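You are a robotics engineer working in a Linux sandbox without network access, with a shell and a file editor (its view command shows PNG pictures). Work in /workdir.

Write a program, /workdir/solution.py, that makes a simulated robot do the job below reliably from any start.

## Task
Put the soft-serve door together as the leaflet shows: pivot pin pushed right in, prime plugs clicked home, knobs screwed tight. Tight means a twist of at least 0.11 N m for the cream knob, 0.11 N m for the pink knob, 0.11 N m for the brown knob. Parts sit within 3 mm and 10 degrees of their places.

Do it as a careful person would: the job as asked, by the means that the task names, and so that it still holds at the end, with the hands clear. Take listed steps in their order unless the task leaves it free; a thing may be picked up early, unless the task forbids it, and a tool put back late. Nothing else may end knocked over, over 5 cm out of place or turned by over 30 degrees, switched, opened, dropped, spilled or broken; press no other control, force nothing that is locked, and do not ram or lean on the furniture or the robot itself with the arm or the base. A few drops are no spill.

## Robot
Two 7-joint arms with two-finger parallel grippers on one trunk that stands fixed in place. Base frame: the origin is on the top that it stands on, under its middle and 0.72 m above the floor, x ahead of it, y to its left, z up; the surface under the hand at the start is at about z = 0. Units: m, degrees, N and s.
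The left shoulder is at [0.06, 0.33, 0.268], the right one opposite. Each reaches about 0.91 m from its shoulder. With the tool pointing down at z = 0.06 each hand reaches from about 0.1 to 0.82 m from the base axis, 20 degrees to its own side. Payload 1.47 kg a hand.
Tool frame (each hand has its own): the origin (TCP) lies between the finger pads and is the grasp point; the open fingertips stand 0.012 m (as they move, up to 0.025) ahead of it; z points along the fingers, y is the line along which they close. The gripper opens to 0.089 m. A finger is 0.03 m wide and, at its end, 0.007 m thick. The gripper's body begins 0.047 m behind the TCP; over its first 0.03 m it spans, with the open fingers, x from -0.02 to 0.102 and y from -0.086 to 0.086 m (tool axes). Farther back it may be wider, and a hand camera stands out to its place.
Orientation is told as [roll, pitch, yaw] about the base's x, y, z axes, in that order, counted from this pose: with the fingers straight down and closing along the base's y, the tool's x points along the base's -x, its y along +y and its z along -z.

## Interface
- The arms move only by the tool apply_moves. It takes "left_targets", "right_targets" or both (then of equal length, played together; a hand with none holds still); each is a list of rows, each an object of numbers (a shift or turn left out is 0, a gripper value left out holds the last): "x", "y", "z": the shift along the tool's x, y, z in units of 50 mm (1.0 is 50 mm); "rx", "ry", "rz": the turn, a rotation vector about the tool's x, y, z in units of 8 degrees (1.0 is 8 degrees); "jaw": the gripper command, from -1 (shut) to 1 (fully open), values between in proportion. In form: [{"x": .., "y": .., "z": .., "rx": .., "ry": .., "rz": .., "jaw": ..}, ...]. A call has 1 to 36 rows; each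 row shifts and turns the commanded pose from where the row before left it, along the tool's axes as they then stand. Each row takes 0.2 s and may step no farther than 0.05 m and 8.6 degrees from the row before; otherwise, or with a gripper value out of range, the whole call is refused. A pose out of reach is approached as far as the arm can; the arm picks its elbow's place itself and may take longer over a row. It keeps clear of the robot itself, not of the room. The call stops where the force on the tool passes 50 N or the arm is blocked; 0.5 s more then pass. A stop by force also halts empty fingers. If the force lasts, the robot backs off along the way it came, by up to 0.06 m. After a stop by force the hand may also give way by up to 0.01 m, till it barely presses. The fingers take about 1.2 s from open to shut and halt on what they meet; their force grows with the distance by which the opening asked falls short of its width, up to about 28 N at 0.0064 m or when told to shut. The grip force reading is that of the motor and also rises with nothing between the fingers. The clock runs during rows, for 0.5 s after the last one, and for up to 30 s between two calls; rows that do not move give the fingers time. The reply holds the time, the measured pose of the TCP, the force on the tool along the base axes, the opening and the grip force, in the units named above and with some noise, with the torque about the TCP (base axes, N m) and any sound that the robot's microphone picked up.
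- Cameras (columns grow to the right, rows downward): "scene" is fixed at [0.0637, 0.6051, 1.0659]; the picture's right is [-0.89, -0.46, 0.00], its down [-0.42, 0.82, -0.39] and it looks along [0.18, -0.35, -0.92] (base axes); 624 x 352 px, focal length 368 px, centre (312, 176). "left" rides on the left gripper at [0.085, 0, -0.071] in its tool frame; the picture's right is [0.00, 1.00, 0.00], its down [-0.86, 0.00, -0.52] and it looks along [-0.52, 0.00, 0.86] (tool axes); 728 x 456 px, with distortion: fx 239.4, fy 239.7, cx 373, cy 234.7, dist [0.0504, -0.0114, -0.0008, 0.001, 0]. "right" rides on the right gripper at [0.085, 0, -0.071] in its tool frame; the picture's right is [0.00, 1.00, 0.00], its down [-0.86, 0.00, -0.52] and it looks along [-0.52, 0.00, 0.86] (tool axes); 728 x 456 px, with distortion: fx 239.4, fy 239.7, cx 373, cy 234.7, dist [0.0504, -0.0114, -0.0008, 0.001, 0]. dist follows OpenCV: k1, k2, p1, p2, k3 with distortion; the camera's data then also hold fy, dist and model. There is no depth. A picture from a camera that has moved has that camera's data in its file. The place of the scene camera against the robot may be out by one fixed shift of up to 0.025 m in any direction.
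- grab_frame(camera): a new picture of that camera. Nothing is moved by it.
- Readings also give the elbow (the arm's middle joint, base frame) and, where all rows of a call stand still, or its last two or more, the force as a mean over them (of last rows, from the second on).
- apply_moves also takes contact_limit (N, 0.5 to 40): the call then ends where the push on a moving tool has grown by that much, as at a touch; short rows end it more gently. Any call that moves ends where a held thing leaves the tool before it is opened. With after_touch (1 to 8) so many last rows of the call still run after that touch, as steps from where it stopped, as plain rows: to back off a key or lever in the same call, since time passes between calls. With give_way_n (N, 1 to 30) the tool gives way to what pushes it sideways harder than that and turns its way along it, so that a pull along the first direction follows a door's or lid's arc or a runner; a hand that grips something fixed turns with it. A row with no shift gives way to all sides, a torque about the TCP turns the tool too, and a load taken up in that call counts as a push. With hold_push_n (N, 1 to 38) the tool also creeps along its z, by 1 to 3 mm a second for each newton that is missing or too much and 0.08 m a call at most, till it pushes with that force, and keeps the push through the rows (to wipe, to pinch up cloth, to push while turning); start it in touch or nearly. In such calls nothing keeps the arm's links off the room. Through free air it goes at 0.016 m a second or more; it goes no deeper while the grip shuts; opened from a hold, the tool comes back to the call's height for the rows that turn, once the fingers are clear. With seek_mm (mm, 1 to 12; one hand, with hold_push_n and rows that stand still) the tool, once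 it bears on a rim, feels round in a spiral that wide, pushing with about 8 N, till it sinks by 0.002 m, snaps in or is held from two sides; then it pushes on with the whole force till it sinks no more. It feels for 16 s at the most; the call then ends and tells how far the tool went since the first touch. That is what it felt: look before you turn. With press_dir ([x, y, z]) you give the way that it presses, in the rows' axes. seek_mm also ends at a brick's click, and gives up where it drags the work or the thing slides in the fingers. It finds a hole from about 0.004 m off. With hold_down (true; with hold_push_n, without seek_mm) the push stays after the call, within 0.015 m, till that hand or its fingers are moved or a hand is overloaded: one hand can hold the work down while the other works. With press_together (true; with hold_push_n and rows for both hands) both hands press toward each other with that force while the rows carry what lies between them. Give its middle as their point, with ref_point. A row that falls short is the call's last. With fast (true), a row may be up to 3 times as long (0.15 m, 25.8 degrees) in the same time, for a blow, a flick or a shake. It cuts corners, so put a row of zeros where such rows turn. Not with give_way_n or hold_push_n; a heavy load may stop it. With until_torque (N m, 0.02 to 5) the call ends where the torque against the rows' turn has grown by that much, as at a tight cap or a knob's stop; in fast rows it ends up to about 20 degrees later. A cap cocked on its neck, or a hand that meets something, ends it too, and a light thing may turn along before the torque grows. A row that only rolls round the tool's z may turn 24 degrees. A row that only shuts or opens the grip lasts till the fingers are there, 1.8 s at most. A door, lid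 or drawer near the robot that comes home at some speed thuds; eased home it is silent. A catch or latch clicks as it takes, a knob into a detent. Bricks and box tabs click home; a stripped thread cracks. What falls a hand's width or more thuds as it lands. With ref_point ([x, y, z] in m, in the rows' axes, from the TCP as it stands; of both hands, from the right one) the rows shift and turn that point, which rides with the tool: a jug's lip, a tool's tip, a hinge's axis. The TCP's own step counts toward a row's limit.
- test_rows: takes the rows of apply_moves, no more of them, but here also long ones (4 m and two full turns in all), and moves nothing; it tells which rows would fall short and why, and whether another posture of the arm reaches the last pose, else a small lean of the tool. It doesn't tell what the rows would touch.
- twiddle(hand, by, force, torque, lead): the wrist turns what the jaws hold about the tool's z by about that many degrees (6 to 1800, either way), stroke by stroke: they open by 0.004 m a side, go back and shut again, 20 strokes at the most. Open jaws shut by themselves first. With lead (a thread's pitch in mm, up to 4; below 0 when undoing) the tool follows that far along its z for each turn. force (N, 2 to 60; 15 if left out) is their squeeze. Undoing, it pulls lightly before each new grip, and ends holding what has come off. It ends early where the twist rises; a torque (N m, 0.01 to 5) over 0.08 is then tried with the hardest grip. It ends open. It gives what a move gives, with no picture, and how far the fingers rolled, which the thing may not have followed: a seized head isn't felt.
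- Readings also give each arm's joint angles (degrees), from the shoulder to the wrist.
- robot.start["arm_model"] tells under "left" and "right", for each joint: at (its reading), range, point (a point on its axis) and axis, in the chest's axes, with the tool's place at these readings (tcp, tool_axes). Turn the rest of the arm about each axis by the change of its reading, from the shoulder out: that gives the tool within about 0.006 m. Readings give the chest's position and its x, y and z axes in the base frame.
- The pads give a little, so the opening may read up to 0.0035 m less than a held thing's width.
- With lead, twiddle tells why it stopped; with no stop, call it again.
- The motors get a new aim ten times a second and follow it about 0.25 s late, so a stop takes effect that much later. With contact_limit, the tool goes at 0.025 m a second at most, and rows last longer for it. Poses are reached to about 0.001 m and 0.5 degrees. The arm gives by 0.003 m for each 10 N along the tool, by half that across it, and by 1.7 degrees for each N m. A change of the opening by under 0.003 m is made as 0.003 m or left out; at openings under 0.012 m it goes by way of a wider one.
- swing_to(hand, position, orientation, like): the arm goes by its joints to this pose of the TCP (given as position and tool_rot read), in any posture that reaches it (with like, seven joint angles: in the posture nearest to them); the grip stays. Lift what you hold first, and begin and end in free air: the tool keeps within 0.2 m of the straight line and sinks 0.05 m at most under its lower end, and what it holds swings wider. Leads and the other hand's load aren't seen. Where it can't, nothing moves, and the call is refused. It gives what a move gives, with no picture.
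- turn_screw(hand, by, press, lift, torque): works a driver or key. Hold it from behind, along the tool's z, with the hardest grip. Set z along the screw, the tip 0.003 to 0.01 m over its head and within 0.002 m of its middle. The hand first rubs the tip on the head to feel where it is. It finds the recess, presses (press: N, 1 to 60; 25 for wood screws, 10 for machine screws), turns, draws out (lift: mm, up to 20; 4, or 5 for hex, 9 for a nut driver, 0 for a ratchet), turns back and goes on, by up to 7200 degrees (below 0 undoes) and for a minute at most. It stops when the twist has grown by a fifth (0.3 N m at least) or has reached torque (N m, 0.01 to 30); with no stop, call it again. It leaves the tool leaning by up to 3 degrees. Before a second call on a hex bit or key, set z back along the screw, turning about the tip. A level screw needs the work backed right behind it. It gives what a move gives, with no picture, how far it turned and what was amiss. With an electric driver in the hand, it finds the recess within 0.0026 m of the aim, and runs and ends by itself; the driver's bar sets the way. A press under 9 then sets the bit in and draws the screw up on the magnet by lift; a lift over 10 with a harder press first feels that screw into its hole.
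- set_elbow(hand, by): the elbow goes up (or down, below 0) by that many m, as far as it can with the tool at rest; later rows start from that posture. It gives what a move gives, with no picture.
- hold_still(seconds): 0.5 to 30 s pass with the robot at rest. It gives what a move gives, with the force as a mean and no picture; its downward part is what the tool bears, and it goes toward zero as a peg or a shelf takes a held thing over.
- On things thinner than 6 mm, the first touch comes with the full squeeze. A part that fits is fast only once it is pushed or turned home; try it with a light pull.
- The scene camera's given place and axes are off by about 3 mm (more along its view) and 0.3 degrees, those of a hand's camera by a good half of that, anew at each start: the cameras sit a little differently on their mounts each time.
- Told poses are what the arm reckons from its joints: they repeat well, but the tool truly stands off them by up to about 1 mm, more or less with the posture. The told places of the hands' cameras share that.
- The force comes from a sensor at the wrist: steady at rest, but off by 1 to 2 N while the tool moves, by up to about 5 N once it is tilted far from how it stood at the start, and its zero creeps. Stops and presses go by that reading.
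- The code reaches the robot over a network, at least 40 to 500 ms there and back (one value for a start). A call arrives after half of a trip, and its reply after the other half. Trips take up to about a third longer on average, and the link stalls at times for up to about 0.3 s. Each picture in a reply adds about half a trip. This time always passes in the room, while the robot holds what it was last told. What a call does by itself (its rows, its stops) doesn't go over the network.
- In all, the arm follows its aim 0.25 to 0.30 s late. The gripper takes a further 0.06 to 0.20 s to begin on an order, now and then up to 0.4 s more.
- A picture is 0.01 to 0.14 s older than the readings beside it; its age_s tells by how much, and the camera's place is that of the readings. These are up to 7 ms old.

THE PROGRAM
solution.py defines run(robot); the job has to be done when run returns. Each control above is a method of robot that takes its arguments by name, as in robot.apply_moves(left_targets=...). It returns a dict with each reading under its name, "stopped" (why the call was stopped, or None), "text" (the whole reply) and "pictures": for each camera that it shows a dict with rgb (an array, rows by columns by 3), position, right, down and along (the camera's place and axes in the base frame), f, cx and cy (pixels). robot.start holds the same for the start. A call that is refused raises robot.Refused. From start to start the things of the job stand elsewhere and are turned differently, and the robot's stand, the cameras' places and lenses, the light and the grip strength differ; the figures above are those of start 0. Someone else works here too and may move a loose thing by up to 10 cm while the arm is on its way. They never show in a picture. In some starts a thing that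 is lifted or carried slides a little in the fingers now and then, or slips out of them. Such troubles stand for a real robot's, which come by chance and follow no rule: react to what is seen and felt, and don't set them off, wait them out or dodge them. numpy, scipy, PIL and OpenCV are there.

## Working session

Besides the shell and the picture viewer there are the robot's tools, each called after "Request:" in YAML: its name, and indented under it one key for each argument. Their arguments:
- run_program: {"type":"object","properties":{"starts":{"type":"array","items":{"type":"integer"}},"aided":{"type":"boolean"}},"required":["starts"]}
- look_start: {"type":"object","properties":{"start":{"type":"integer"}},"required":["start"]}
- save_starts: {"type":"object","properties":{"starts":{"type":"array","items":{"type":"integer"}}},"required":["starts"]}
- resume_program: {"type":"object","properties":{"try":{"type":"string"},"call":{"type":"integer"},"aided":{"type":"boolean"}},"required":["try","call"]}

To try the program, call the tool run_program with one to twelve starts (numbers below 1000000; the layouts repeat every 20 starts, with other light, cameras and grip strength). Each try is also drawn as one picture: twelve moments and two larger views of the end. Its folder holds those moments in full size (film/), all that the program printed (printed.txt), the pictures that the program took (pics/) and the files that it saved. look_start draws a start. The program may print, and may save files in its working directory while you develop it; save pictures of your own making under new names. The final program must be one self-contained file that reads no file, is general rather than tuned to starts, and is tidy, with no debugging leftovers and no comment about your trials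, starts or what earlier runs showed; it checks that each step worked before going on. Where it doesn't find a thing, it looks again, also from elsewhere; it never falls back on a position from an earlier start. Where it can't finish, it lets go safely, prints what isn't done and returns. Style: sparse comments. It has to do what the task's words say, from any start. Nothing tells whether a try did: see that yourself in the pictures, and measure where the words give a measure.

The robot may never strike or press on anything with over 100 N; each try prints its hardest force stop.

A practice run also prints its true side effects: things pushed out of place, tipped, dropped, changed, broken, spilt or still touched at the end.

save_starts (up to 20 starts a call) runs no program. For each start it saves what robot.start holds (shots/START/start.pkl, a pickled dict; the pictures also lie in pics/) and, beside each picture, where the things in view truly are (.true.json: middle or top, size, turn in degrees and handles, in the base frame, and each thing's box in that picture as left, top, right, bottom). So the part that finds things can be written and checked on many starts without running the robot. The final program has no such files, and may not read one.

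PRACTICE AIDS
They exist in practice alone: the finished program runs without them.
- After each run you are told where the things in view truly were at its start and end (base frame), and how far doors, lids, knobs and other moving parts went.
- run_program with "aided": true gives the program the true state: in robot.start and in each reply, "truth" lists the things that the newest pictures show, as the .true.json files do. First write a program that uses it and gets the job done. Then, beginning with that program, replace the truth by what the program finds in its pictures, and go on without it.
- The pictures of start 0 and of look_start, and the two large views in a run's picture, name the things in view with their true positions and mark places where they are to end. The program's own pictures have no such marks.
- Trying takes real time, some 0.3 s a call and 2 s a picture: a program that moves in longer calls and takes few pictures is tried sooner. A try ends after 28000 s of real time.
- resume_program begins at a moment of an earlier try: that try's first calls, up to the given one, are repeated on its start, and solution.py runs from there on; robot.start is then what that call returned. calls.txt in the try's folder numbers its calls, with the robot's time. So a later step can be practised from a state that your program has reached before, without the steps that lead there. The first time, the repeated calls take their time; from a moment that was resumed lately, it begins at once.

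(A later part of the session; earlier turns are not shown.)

```bash
cd /workdir; ls; wc -l dev/*.py; cat build.sh final.sh mk.sh
```

```text
build.sh
dev
final.sh
lg.sh
mk.sh
pics
rs.sh
runs
shots
sm.sh
solution.py
start0
tmp
    48 dev/debug.py
    15 dev/e1.py
    30 dev/e10.py
    20 dev/e11.py
    17 dev/e12.py
    14 dev/e13.py
    23 dev/e14.py
    13 dev/e15.py
    31 dev/e16.py
    56 dev/e17.py
    10 dev/e18.py
    25 dev/e19.py
    14 dev/e2.py
     7 dev/e20.py
    17 dev/e21.py
    21 dev/e22.py
    30 dev/e23.py
    15 dev/e3.py
    23 dev/e4.py
    27 dev/e5.py
    42 dev/e6.py
    13 dev/e7.py
    15 dev/e8.py
    30 dev/e9.py
   148 dev/hand.py
    99 dev/hand0.py
     9 dev/head.py
   708 dev/job.py
   370 dev/job_v1.py
   511 dev/job_v2.py
    54 dev/kin.py
    39 dev/lib0.py
    58 dev/models.py
   100 dev/search.py
    88 dev/search_v2.py
   413 dev/vision.py
  3153 total
#!/bin/bash
cd /workdir; ./mk.sh head.py debug.py vision.py models.py search.py hand.py job.py; python3 -m pyflakes solution.py 2>/dev/null | head; python3 -c "import ast;ast.parse(open('solution.py').read())"
#!/bin/bash
cd /workdir/dev; cat head.py vision.py models.py search.py hand.py job.py | grep -v '# dev$' | cat -s | python3 -c "
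import sys,re
s=sys.stdin.read()
s=re.sub(r'\n+(?=(def |class |@dataclass))','\n\n\n',s); s=s.replace('@dataclass\n\n\n','@dataclass\n')
s=re.sub(r'(\n {4,}[^\n]*\n)\n(?=[A-Z_]+ = )',r'\1\n\n',s)
open('../solution.py','w').write(s)"
cd ..; python3 -m pyflakes solution.py; python3 -c "import ast;ast.parse(open('solution.py').read())"; grep -nE '\b(log|tag|truth|seen|note)\(' solution.py | grep -v 'self.note\|hand.note\|def note'; wc -l solution.py
#!/bin/bash
cd /workdir/dev; cat "$@" > ../solution.py
```

```bash
cd /workdir; cat dev/head.py dev/debug.py dev/hand.py
```

```text
"""Puts the soft-serve door together, working from the hand cameras' pictures."""
from contextlib import suppress
from dataclasses import dataclass
from itertools import islice, product

import cv2
import numpy as np
from scipy.spatial.transform import Rotation

import builtins, pickle, sys
np.set_printoptions(precision=1, suppress=True, linewidth=200)
_log = open('log.txt', 'w'); REC = []; STATE = dict(clock=0, truth=None)
def log(*a):
    builtins.print(f"{STATE['clock']:.0f}", *a, file=_log); _log.flush()
def brief(T):
    return np.r_[T[:3, 3] / MM, Rotation.from_matrix((T @ DOWN)[:3, :3]).as_euler('xyz', degrees=True)]
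def flat(T): return np.r_[T[:3, 3] / MM, heading(T)]
def note(h, reply):
    STATE['clock'] = reply['clock']
    extra = [l for l in h.text.split('\n') if not l.startswith(('left_', 'right_', 'clock', 'chest', 'left joints', 'right joints', 'stops so far', 'head pan'))]
    f = sys._getframe(2); names = []
    while f and len(names) < 3: names.append(f.f_code.co_name); f = f.f_back
    log('   ', '<'.join(n for n in names if n != 'play'), brief(h.pose), 'w', round(h.opening, 1), reply[h.side + '_grip_force'], 'F', reply[h.side + '_force'], 'q', np.round(reply[h.side + '_joint angles']).astype(int), ' | '.join(extra).replace('the force on the tool changed by as much as was asked; the commanded pose now lies on the row\'s line, as far along as the tool got', 'CONTACT')[:300])
def seen(h, reply):
    STATE['truth'] = reply.get('truth')
    REC.append(dict(side=h.side, tcp=h.pose[:3, 3].copy(), opening=h.opening, trim=h.trim.copy(), truth=reply.get('truth'), clock=STATE['clock'], tag=None))
    log('    picture', len(REC) - 1)
def tag(name, **k):
    REC[-1].update(tag=name, **k); pickle.dump(REC, open('rec.pkl', 'wb'))
def truth(word, near):
    c = [t for t in STATE['truth'] or [] if word in t['name']]
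    if not c: return None
    t = min(c, key=lambda t: np.linalg.norm(np.array(t['centre']) - near))
    return np.array(t['centre']) * 1000, t['yaw'], t['tilt']
def skip(job, n):
    for part in job.todo[:n]:
        del part.rack.parts[part]; job.door.parts[part] = part.seat
def drop(job, part, grip, seat, rng):
    hand = job.hand
    a = lifted_to(hand.aim, CRUISE); b = lifted_to(job.door.frame @ seat @ grip, CRUISE)
    mode = rng.uniform(); jaw = (part.kind.spread + 6) / 44.4 - 1
    if mode < 0.25:
        hand.move(raised(hand.aim, rng.uniform(0, 120))); rows = hand.rows(a)
    elif mode < 0.88:
        hand.rise(); u = rng.uniform(0, 0.8)
        pa, pb = complex(*(a[:2, 3] - hand.base)), complex(*(b[:2, 3] - hand.base))
        def along(u):
            p = pa * (pb / pa) ** u
            T = a @ nudge(apart(a, b) * u); T[:2, 3] = hand.base + (p.real, p.imag); return T
        hand.swing(along(u)); rows = hand.rows(along(u + 0.3), 30)
    else:
        hand.travel(at(20, rng.uniform(-15, 15)) @ b); rows = hand.rows(raised(hand.aim, -20), 10)
    rows[0]['jaw'] = jaw
    hand.play(rows); hand.aim = hand.pose
    log('DROP', round(mode, 2))
def state(job):
    return dict(frames={s.name: s.frame for s in (job.door, *job.racks)}, where={p.name: (s.name, T) for s in (job.door, *job.racks) for p, T in s.parts.items()})


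class Trouble(Exception):
    """A step did not go as planned."""


class Lost(Trouble):
    """A part is not where it should be."""


class Stuck(Trouble):
    """The part in the fingers does not go in."""


class Hand:
    """One arm with its gripper and camera."""

    def __init__(self, robot, side):
        self.robot, self.side = robot, side
        model = robot.start['arm_model'][side]
        chest = np.array(robot.start['chest position'])
        self.zero, self.limits = np.array(model['at']), np.array(model['range'])
        self.pivots = np.array(model['point']) + chest
        self.axes = np.array(model['axis']) / np.linalg.norm(model['axis'], axis=1)[:, None]
        self.rest = pose(np.array(model['tcp']) + chest)
        self.rest[:3, :3] = np.array(model['tool_axes']).T
        self.base = self.pivots[0, :2]
        self.trim = np.eye(4)
        self.note(robot.start)
        self.aim = self.pose

    def note(self, reply):
        self.pose = pose(reply[self.side + '_position'])
        self.pose[:3, :3] = Rotation.from_euler('xyz', reply[self.side + '_tool_rot'], degrees=True).as_matrix() @ DOWN[:3, :3]
        self.opening = reply[self.side + '_opening'] / MM
        self.stopped, self.text = reply.get('stopped'), reply.get('text', '')
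        note(self, reply)  # dev
        if self.stopped and 'left the tool' in self.stopped:
            self.aim = self.pose
            raise Lost('it slipped out of the fingers')

    def chain(self, joints):
        T, points, axes = np.eye(4), [], []
        for p, a, angle in zip(self.pivots, self.axes, joints - self.zero):
            points.append(carry(T, p))
            axes.append(T[:3, :3] @ a)
            T = T @ pose(p, a * angle) @ pose(-p)
        return T @ self.rest, np.array(points), np.array(axes)

    def posture(self, goal):
        """Joint angles that reach the goal with the elbow upright."""
        out = goal[:2, 3] - self.base
        q = np.array([np.degrees(np.arctan2(out[1], out[0])) * self.axes[0, 2], -10, 0, 110, 0, 80, 0.0])
        q[6] = apart(self.chain(q)[0], goal)[3:] @ (self.rest[:3, :3].T @ self.axes[6])
        free = [0, 1, 3, 4, 5, 6]
        for _ in range(60):
            T, points, axes = self.chain(q)
            miss = np.r_[goal[:3, 3] - T[:3, 3], 0.3 * T[:3, :3] @ np.radians(apart(T, goal)[3:])]
            if np.linalg.norm(miss) < 2e-4:
                break
            J = np.vstack([np.cross(axes, T[:3, 3] - points).T, 0.3 * axes.T])[:, free]
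            step = np.degrees(np.linalg.solve(J.T @ J + 1e-4 * np.eye(6), J.T @ miss))
            q[free] += step * min(1, 15 / np.abs(step).max())
        q[6] = (q[6] + 180) % 360 - 180
        return q

    def reaches(self, goal):
        q = self.posture(goal)
        margin = np.array([5, 5, 5, 2.5, 5, 5, 15])
        camera = carry(goal, (0.1, 0, -0.06))[:2]
        return (np.all((q > self.limits[:, 0] + margin) & (q < self.limits[:, 1] - margin))
                and np.abs(apart(self.chain(q)[0], goal)).max() < 1 and np.linalg.norm(camera - self.base) > 0.17)

    def swing(self, goal):
        angles = Rotation.from_matrix((goal @ DOWN)[:3, :3]).as_euler('xyz', degrees=True)
        try:
            self.note(self.robot.swing_to(hand=self.side, position=goal[:3, 3].tolist(), orientation=angles.tolist(),
                                          like=self.posture(goal).tolist()))
        except self.robot.Refused:
            log('REFUSED', brief(goal))  # dev
            return False
        self.aim = self.pose if self.stopped else goal
        return not self.stopped

    def rows(self, goal, step=45):
        way = apart(self.aim, goal)
        n = min(36, int(max(np.linalg.norm(way[:3]) / step, np.linalg.norm(way[3:]) / 8)) + 1)
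        poses = [self.aim @ nudge(way * i / n) for i in range(n + 1)]
        return [dict(zip(('x', 'y', 'z', 'rx', 'ry', 'rz'), (apart(a, b) / (50, 50, 50, 8, 8, 8)).tolist()))
                for a, b in zip(poses, poses[1:])]

    def play(self, rows, **options):
        self.note(self.robot.apply_moves(**{self.side + '_targets': rows}, **options))

    def can_move(self, goal):
        return 'fall short' not in self.robot.test_rows(**{self.side + '_targets': self.rows(goal)})['text']

    def move(self, goal, step=45, **options):
        """Goes in a straight line, by step mm a row at most; tells whether it got there."""
        start, way = self.aim, apart(self.aim, goal)
        self.play(self.rows(goal, step), **options)
        if not self.stopped and 'out of reach' not in self.text:
            self.aim = goal
            return True
        if "row's line" in self.text:
            self.aim = start @ nudge(way * (apart(start, self.pose)[:3] @ way[:3]) / max(way[:3] @ way[:3], 1e-6))
        else:
            self.aim = self.pose
        return False

    def seek(self, direction, push):
        """Feels round for the opening while pushing along a direction of the base frame."""
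        self.play([{}] * 3, hold_push_n=push, seek_mm=3, press_dir=(self.aim[:3, :3].T @ direction).tolist())
        self.aim = self.pose

    def caught(self):
        """Whether what the fingers hold sits in something that keeps it from going sideways."""
        start = self.aim
        self.move(start @ at(z=-2))
        free = self.move(self.aim @ at(y=4), 0.5, contact_limit=3)
        self.move(start, 1.5, contact_limit=4)
        return not free

    def lean_on(self, force):
        """Pushes along the tool for a moment, giving way to the sides."""
        self.play([{}] * 6, hold_push_n=force, give_way_n=3)
        self.aim = self.pose

    def rise(self):
        if height(self.aim) < CRUISE - 5:
            self.move(lifted_to(self.aim, CRUISE))

    def travel(self, goal):
        """Goes up, across and down to the goal; tells whether it got there."""
        self.rise()
        if not self.swing(lifted_to(goal, max(CRUISE, height(goal)))):
            return False
        return height(goal) >= CRUISE or (self.can_move(goal) and self.move(goal))

    def jaws(self, width):
        self.play([{'jaw': float(np.clip(width / 44.4 - 1, -1, 1))}])
        if self.stopped:
            self.aim = self.pose

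    def look(self):
        reply = self.robot.grab_frame(camera=self.side)
        seen(self, reply)  # dev
        return View(reply['pictures'][self.side], self.pose[:3, 3], self.opening, self.trim)
```

```bash
cd /workdir; sed -n 1,360p dev/job.py
```

```text
@dataclass
class Kind:
    """How one sort of part is handled. Lengths in mm, along the part's axis from its leading end."""
    shape: Shape
    length: float
    width: float     # between the fingers
    spread: float    # opening that clears it
    tips: float      # where the fingertips go
    waist: float     # middle of the stretch that can be gripped
    sunk: float      # depth in the rack
    entry: float     # depth in the door
    shorts: range    # how far from its seat it may be let go on purpose
    slack: float     # how much earlier it may stop and still be well inside
    push: float      # N
    symmetry: float  # degrees after which it looks the same; 0 for round
    spins: tuple     # turns of the hand about the part's axis
    leans: tuple = (0, 6, 11, 16, 21, 27, -8, -16, -24)
    tilts: tuple = (0,)


ANY = (0, 30, -30, 60, -60, 90, -90, 135, -135, 180)
KINDS = {
    'seal': Kind(SEAL, 4, 19, 42, -4, 2, 5, 12, range(7, 16), 7, 4, 0, (0, 15, -15, 180, 165, -165), (0, 8, -8, 15, -15), (0, 5, -5, 9, -9)),
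    'liner': Kind(LINER, 90, 34, 46, 81.6, 85, 35, 79, range(1), 36, 9, 0, ANY),
    'valve': Kind(VALVE, 82, 25, 35, 68, 70, 35, 55, range(10), 25, 6, 180, (0, 30, -30, 50, -50, 70, -70, 180, 150, -150)),
    'lever': Kind(LEVER, 71, 11, 24, 27, 47, 9, 21, range(1), 1.5, 4, 360, (0, 30, -30, 60, -60)),
    'pin': Kind(PIN, 174, 6, 22, 103, 103, 12, 154, range(69, 70), 10, 5, 0, (0, 8, -8, 16, -16, 24, -24), (0,)),
    'card': Kind(CARD, 60, 3, 20, 42, 50, 20, 12, range(1), 8, 4, 360, (-90, 90)),
    'plug': Kind(PLUG, 40, 18, 30, 25, 31, 23, 22, range(12, 13), 4, 12, 0, ANY),
    'knob': Kind(KNOB, 48, 26, 40, 24, 35, 12, 6, range(1), 2, 4, 0, ANY),
}
ALONG_Y = pose(turn=(90, 0, 0))
TWIST = 0.16
THREAD = 6
CAGE = 5.5
GOALS = 'rack', 'stand', 'lie'


class Stand:
    """The door or a rack, with the parts that are on it."""

    def __init__(self, name, shape, plate=None):
        self.name, self.shape, self.plate = name, shape, plate
        self.frame = None
        self.parts = {}

    def members(self, but=None):
        return [(self.shape, np.eye(4))] + [(part.kind.shape, place) for part, place in self.parts.items() if part is not but]


class Part:
    def __init__(self, name, rack, slot, seat):
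        self.name, self.sort = name, name.split()[-1]
        self.kind = KINDS[self.sort]
        self.rack, self.slot, self.seat = rack, slot, seat
        rack.parts[self] = slot

    def grip(self, spin, lean, tilt):
        """The tool's pose in the part's frame."""
        if self.sort == 'pin':
            tips = inv(ALONG_Y) @ at(0, -self.kind.tips, -7, 90)
        else:
            tips = at(z=self.kind.tips + 8 * abs(np.sin(np.radians(lean))), yaw=180)
        return at(yaw=spin) @ tips @ DOWN @ pose(turn=(tilt, -lean, 0)) @ at(z=-reach_of_tips(self.kind.width))

    def seats(self, spin):
        """The part's places in the door that are as good as each other, the handiest for this spin first."""
        step = self.kind.symmetry
        turns = [step * round(-spin / step)] if step else [other - spin for other in self.kind.spins]
        return [self.seat @ at(yaw=turn) for turn in turns]


class Job:
    def __init__(self, robot):
        self.robot = robot
        self.hand = self.spare = self.before = self.held = None
        self.door = Stand('door', DOOR)
        seals = Stand('seal rack', SEAL_RACK, (-30, 30, -85, 85, 11))
        valves = Stand('valve rack', VALVE_RACK, (-75, 85, -85, 85, 41.6))
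        levers = Stand('lever rack', LEVER_RACK, (-70, 140, -90, 90, 15))
        self.racks = seals, valves, levers
        rows = {'left': 55, 'middle': 0, 'right': -55}.items()
        self.todo = [Part(f'{side} seal', seals, at(0, y, 19), at(0, y, 122)) for side, y in rows]
        self.todo += [Part(f'{side} liner', valves, at(55, y, 7), at(0, y, 46)) for side, y in rows]
        self.todo += [Part(f'{side} valve', valves, at(0, y, 7), at(0, y, 81)) for side, y in rows]
        self.todo += [Part(f'{side} lever', levers, at(0, y, 6), at(-32.3, y, 137.5)) for side, y in rows]
        self.todo += [Part('pivot pin', levers, at(125, 84, 32.5) @ ALONG_Y, at(-32.3, 74, 147.7) @ ALONG_Y)]
        self.todo += [Part(f'{name} card', levers, at(-55, y0, 15), at(42.4, y, 122)) for name, y0, y in (('vanilla', -40, 55), ('chocolate', 40, -55))]
        self.todo += [Part(f'{side} plug', valves, at(-50, 28 * s, 19), at(2, 102 * s, 103)) for side, s in (('left', 1), ('right', -1))]
        self.todo += [Part(f'{name} knob', levers, at(70, y0, 15), at(-32.3, y, 203)) for name, y0, y in (('cream', 0, 55), ('pink', -55, 0), ('brown', 55, -55))]

    def bodies(self, but=None):
        """All that is known to stand on the table, except for one stand or part."""
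        stands = [s for s in (self.door, *self.racks) if s is not but and s.frame is not None]
        return [body for stand in stands for body in placed(stand.members(but), stand.frame)]

    def layout(self):
        """Each stand and each part on it, with its shape and pose."""
        stands = (self.door, *self.racks)
        return {**{s: (s.shape, s.frame) for s in stands}, **{p: (p.kind.shape, s.frame @ T) for s in stands for p, T in s.parts.items()}}

    def find(self, stand, views, middle, span, yaws):
        members, others, found = stand.members(), self.bodies(stand), []
        for _, guess in locate(views, members, middle, span, yaws, stand.plate):
            frame = fit(views, members, guess, (10, 10, 2, 0.05, 0.05, 5), others)[0]
            found.append((*support(views, placed(members, frame), others), frame))
        share, count, frame = max(found, key=lambda f: f[0])
        log('FIND', stand.name, flat(frame), [(round(f[0], 2), f[1]) for f in found])  # dev
        if share > 0.45 and count > 80:
            stand.frame = frame
            return True
        return False

    def survey(self):
        """Finds the door and the racks, and chooses the nearer arm for the work."""
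        hands, views, door = [Hand(self.robot, side) for side in ('left', 'right')], [], self.door
        for x, y in ((320, 300), (440, 220), (240, 420)):
            for hand in sorted(hands, key=lambda h: abs(h.pose[1, 3])):
                hand.travel(at(x, y * np.sign(hand.base[1]), 360, 180) @ DOWN)
                views.append(hand.look())
            if (self.find(door, views, (0.27, 0), (0.15, 0.5), np.arange(-40, 41, 2))
                    and all(self.find(rack, views, (0.25, door.frame[1, 3]), (0.25, 0.5), np.arange(-90, 90, 3)) for rack in self.racks)):
                break
        else:
            raise Trouble('the door or a rack was not found')
        self.spare, self.hand = sorted(hands, key=lambda h: h.base[1] * door.frame[1, 3])
        self.spare.travel(at(300, 500 * np.sign(self.spare.base[1]), 360, 180) @ DOWN)
        self.calibrate()
        self.sort_colours(self.racks[2])
        self.before = self.overview(), self.layout()

    def overview(self):
        """Pictures of the whole work place, always from the same spots."""
        hand, views, middle = self.hand, {}, self.door.frame[1, 3] / MM
        for x, y in ((260, -300), (450, -330), (450, -110), (260, -110), (260, 110), (450, 110), (450, 330), (260, 300)):
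            if hand.travel(at(x, middle + y, 360, 180) @ DOWN):
                views[x, y] = hand.look()
                tag('over', spot=(x, y))  # dev
        return views

    def sort_colours(self, rack):
        """Tells the cards and the knobs apart by their colours."""
        view, colours = self.refind(rack)[-1], {}
        named = {part.name: part for part in rack.parts}
        for sort, spots in (('card', np.mgrid[0:1, -20:21:4, 30:58:2]), ('knob', np.mgrid[-4:5:2, -4:5:2, 36:41:2])):
            colours[sort] = []
            for part in (part for part in rack.parts if part.sort == sort):
                points = carry(rack.frame @ part.slot, spots.reshape(3, -1).T * MM)
                rgb = np.median(view.sample(view.project(points))[~view.covered(points, self.bodies(part))], 0)
                colours[sort].append((rgb.sum(), 1 - rgb[1] / rgb[0], part.slot))
        chocolate, vanilla = sorted(colours['card'], key=lambda c: c[0])
        brown, *light = sorted(colours['knob'], key=lambda c: c[0])
        cream, pink = sorted(light, key=lambda c: c[1])
        log('COLOURS', [(round(float(c[0]), 2), round(float(c[1]), 2), round(c[2][1, 3] / MM)) for c in (vanilla, chocolate, cream, pink, brown)])  # dev
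        for name, found in (('vanilla card', vanilla), ('chocolate card', chocolate), ('cream knob', cream), ('pink knob', pink), ('brown knob', brown)):
            named[name].slot = rack.parts[named[name]] = found[2]

    def calibrate(self):
        hand, door, views = self.hand, self.door, []
        for yaw in (120, 180, 240):
            goal = door.frame @ at(5, 0, 230, yaw) @ DOWN
            hand.move(goal) if views else hand.travel(goal)
            views.append(hand.look())
        door.frame, hand.trim = fit(views, door.members(), lifted_to(door.frame, 0), (5, 5, 0.7, 0.02, 0.02, 2),
                                    reaches=(8, 5, 3, 2, 1.5), trim_sigma=(1.7, 1.7, 1.7, 0.17, 0.17, 0.17))
        log('CAL', flat(door.frame), apart(np.eye(4), hand.trim).round(2).tolist(), support(views, placed(door.members(), door.frame)))  # dev
        tag('cal', frame=door.frame)  # dev

    def room(self, tool, part):
        """The gap (mm) that the hand keeps when it comes down to this pose; the fingers may go closer than the rest."""
        fingers, body = [carry(tool, np.vstack(points)) for points in zip(hand_outline(part.kind.width), hand_outline(part.kind.spread))]
        gaps = [4 * fingers[:, 2].min() / MM, body[:, 2].min() / MM]
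        for shape, T in self.bodies(part):
            if np.linalg.norm(T[:2, 3] - tool[:2, 3]) < 0.35:
                gaps += [k * shape.gaps(carry(inv(T), points), T[2, 2] > 0.9).min() for k, points in ((4, fingers), (1, body))]
        return min(gaps)

    def release(self, part, grip, spin):
        """A seat for the part and how far short of it to let go, or None if this grip can't serve at the door."""
        for seat in part.seats(spin):
            if all(self.hand.reaches(self.door.frame @ seat @ at(z=mm) @ grip) for mm in (part.kind.shorts[0], part.kind.entry + 10)):
                for short in part.kind.shorts:
                    if self.room(self.door.frame @ seat @ at(z=short) @ grip, part) > 3:
                        return seat, short

    def plans(self, part):
        """The grips that have room and are in reach at the rack and at the door, best first, each with its release."""
        kind, options = part.kind, []
        for spin, lean, tilt in product(kind.spins, kind.leans, kind.tilts):
            take = part.rack.frame @ part.slot @ part.grip(spin, lean, tilt)
            room = self.room(take, part)
            wrist = np.linalg.norm(carry(take, (0, 0, -0.25))[:2] - self.spare.base) / MM
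            if room > 2:
                cost = 0.08 * abs(spin) + abs(lean) + 2 * abs(tilt) + 5 * max(0, 6 - room) + 0.5 * max(0, 220 - wrist)
                options.append((cost, spin, lean, tilt, room))
        for _, spin, lean, tilt, room in sorted(options):
            grip = part.grip(spin, lean, tilt)
            release = self.hand.reaches(part.rack.frame @ part.slot @ grip) and self.release(part, grip, spin)
            if release:
                log('GRIP', np.array((spin, lean, tilt, room, apart(part.seat, release[0])[5], release[1])))  # dev
                yield grip, *release

    def refit(self, part):
        """Corrects the rack's pose from a new picture; tells whether it stands about where it stood."""
        rack, view = part.rack, self.hand.look()
        others = self.bodies(rack)
        frame = fit([view], rack.members(), lifted_to(rack.frame, 0), (6, 6, 0.4, 0.02, 0.02, 3), others, (10, 7, 4, 3, 2, 1.5))[0]
        share = support([view], placed(rack.members(), frame), others)
        own = support([view], [(part.kind.shape, frame @ part.slot)], others + placed(rack.members(), frame))
        log('REFIT', apart(rack.frame, frame), np.round(share, 2).tolist(), np.round(own, 2).tolist(), 'at', flat(frame @ part.slot), truth(part.sort, (frame @ part.slot)[:3, 3]))  # dev
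        tag('rack', part=part.name, frame=frame, slot=part.slot, present=[p.name for p in rack.parts])  # dev
        if share[0] > 0.4:
            rack.frame = frame
        return share[0] > 0.4

    def refind(self, rack):
        hand, views = self.hand, []
        x, y = rack.frame[:2, 3] / MM
        for spot in ((max(x + 60, 280), y), (320, y + 120), (320, y - 120)):
            if hand.travel(at(*spot, CRUISE, 180) @ DOWN):
                views.append(hand.look())
                tag('refind', rack=rack.name)  # dev
                if self.find(rack, views, rack.frame[:2, 3], (0.16, 0.16), heading(rack.frame) + np.arange(-60, 61, 3)):
                    return views
        raise Trouble(f'the {rack.name} was not found')

    def approach(self, part):
        """Brings the open fingers round the part. Gives the plan's release, or None if the rack was moved."""
        hand, touches = self.hand, 0
        for grip, *release in self.plans(part):
            def over(mm):
                return raised(part.rack.frame @ part.slot @ grip, mm)

            high = max(60, 145 - height(over(0)))
            if not hand.travel(over(high)):
                continue
            hand.jaws(part.kind.spread)
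            for up, down in ((high, 25), (25, 0)):
                if not self.refit(part):
                    self.refind(part.rack)
                    return None
                if not (hand.move(over(up), contact_limit=4) and hand.can_move(over(0)) and hand.move(over(down), contact_limit=4)):
                    log('TOUCH')  # dev
                    touches += bool(hand.stopped)
                    break
            else:
                return release
            if touches > 3:
                raise Trouble('something is in the way')
        raise Trouble('it is out of reach')

    def pick(self, part):
        release = next(filter(None, (self.approach(part) for _ in range(4))), None)
        if not release:
            raise Trouble('its rack keeps moving')
        del part.rack.parts[part]
        return self.take(part, part.rack.frame @ part.slot), *release

    def take(self, part, T):
        """Shuts the fingers on the part at the pose T and lifts it. Gives the grip."""
        hand, kind = self.hand, part.kind
        hand.jaws(kind.width if part.sort == 'seal' else 0)
        if abs(hand.opening - kind.width) > 2.5:
            hand.jaws(kind.spread)
            raise Lost('the grip missed it')
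        self.held = part, inv(T) @ hand.pose
        hand.move(raised(hand.aim, kind.sunk + 8), contact_limit=12)
        return self.held[1]

    def peek(self, part, grip, name, view=None):  # dev
        view or self.hand.look()  # dev
        T = self.hand.pose @ inv(grip)  # dev
        centre = carry(T, (15.5 * MM * (part.sort == 'lever'), 0, part.kind.length / 2 * MM))  # dev
        t = truth(part.sort, centre)  # dev
        if t and np.linalg.norm(t[0] - centre / MM) < 45:  # dev
            log('HELD', name, (self.hand.pose[:3, :3].T @ (t[0] - centre / MM)), round((t[1] + 90 - heading(T) + 180) % 360 - 180), t[2])  # dev
        tag(name, part=part.name, grip=grip, door=self.door.frame)  # dev

    def ring_offset(self, view, T):
        """Where the middle of the red ring near T lies in T's plane (mm)."""
        grid = np.mgrid[-27:27.1:0.5, -24:24.1:0.5, 3:4].reshape(3, -1).T
        red = redness(view.sample(view.project(carry(T, grid * MM))))
        log('RED', round(red.sum() / 4), red @ grid[:, :2] / (red.sum() + 1e-9))  # dev
        if red.sum() / 4 < 150:
            raise Lost('it is not to be seen')
        return red @ grid[:, :2] / red.sum()

    def regrip(self, part, grip, views):
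        """The grip as the pictures show it, as a part may slide in the fingers."""
        shape, tool = part.kind.shape, views[0].tool
        if abs(self.hand.opening - part.kind.width) > 2.5:
            raise Lost('it is not in the fingers')
        T = tool @ inv(grip)
        if part.sort == 'seal':
            self.ring_offset(views[0], T)
        if part.sort in ('seal', 'card'):
            return grip
        down = tool[:3, :3] @ (-tool[2, :3] * (1, 0, 1)) * MM
        pinch = tool @ at(z=17)
        slides = [(lambda mm: pose(down * mm) @ T, np.arange(-2, 25, 0.5)),
                  (lambda angle: pinch @ pose(turn=angle * Y) @ inv(pinch) @ T, np.arange(-14, 14.1, 0.5))]
        if part.kind.symmetry:
            slides.append((lambda angle: T @ at(yaw=angle), np.arange(-24, 24.1, 0.5)))
        for _ in range(3):
            options = [(held_support(views, shape, T) + 0.03, T)]
            for moved, values in slides:
                scores = scan(views, shape, moved, values)
                if scores.max() > scores[np.abs(values) <= 2].max() + 0.08:
                    options.append((held_support(views, shape, moved(values[scores.argmax()])), moved(values[scores.argmax()])))
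            best = max(options, key=lambda option: option[0])[1]
            if best is T:
                break
            log('SLIDE', apart(T, best), np.round([o[0] for o in options], 2).tolist())  # dev
            T = best
        return inv(T) @ tool

    def insert(self, part, grip, stand, place, short):
        """Carries the part to a place on a stand, sets it in and lets go. Gives the last grip."""
        hand, kind, frame = self.hand, part.kind, stand.frame
        axis, clear, slack = ((frame @ place)[:3, 2], kind.entry + 10, kind.slack) if stand is self.door else (Z, kind.sunk + 10, 4)

        def out(mm):
            return pose(axis * mm * MM) @ frame @ place @ grip

        def left():
            return (hand.pose - out(short))[:3, 3] @ axis / MM

        def home():
            return left() <= slack or part.sort == 'card' and hand.caught()

        for attempt in range(4):
            outward = out(clear)[:2, 3] - hand.base
            aside = lifted_to(at(*30 * outward / np.linalg.norm(outward)) @ out(clear), CRUISE)
            if not (hand.move(aside) if attempt else hand.travel(aside)):
                raise Trouble(f'the {stand.name} is out of reach')
            views = [hand.look()]
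            tag('cruise', part=part.name)  # dev
            hand.move(raised(out(clear), 30))
            views.insert(0, hand.look())
            self.peek(part, grip, 'high', views[0])  # dev
            grip = self.regrip(part, grip, views)
            self.held = part, grip
            hand.move(out(clear), contact_limit=4)
            view = hand.look()
            others = self.bodies() + [(kind.shape, view.tool @ inv(grip))]
            frame = fit([view], [(stand.shape, np.eye(4))], stand.frame, (0.7, 0.7, 0.2, 0.02, 0.02, 0.2), others, (3, 2, 1.5))[0]
            hand.move(out(clear - 4), contact_limit=4)
            hand.move(out(short or -3), 2, contact_limit=kind.push)
            before, done = np.inf, home()
            log('LEFT', round(left(), 1))  # dev
            while not done and left() < before - 1 and (attempt or part.sort not in ('seal', 'pin')):
                before = left()
                hand.seek(-axis, kind.push)
                log('SEEK', round(left(), 1))  # dev
                done = home()
            if done:
                if part.sort == 'card':
                    hand.move(raised(hand.aim, 0.7))
```

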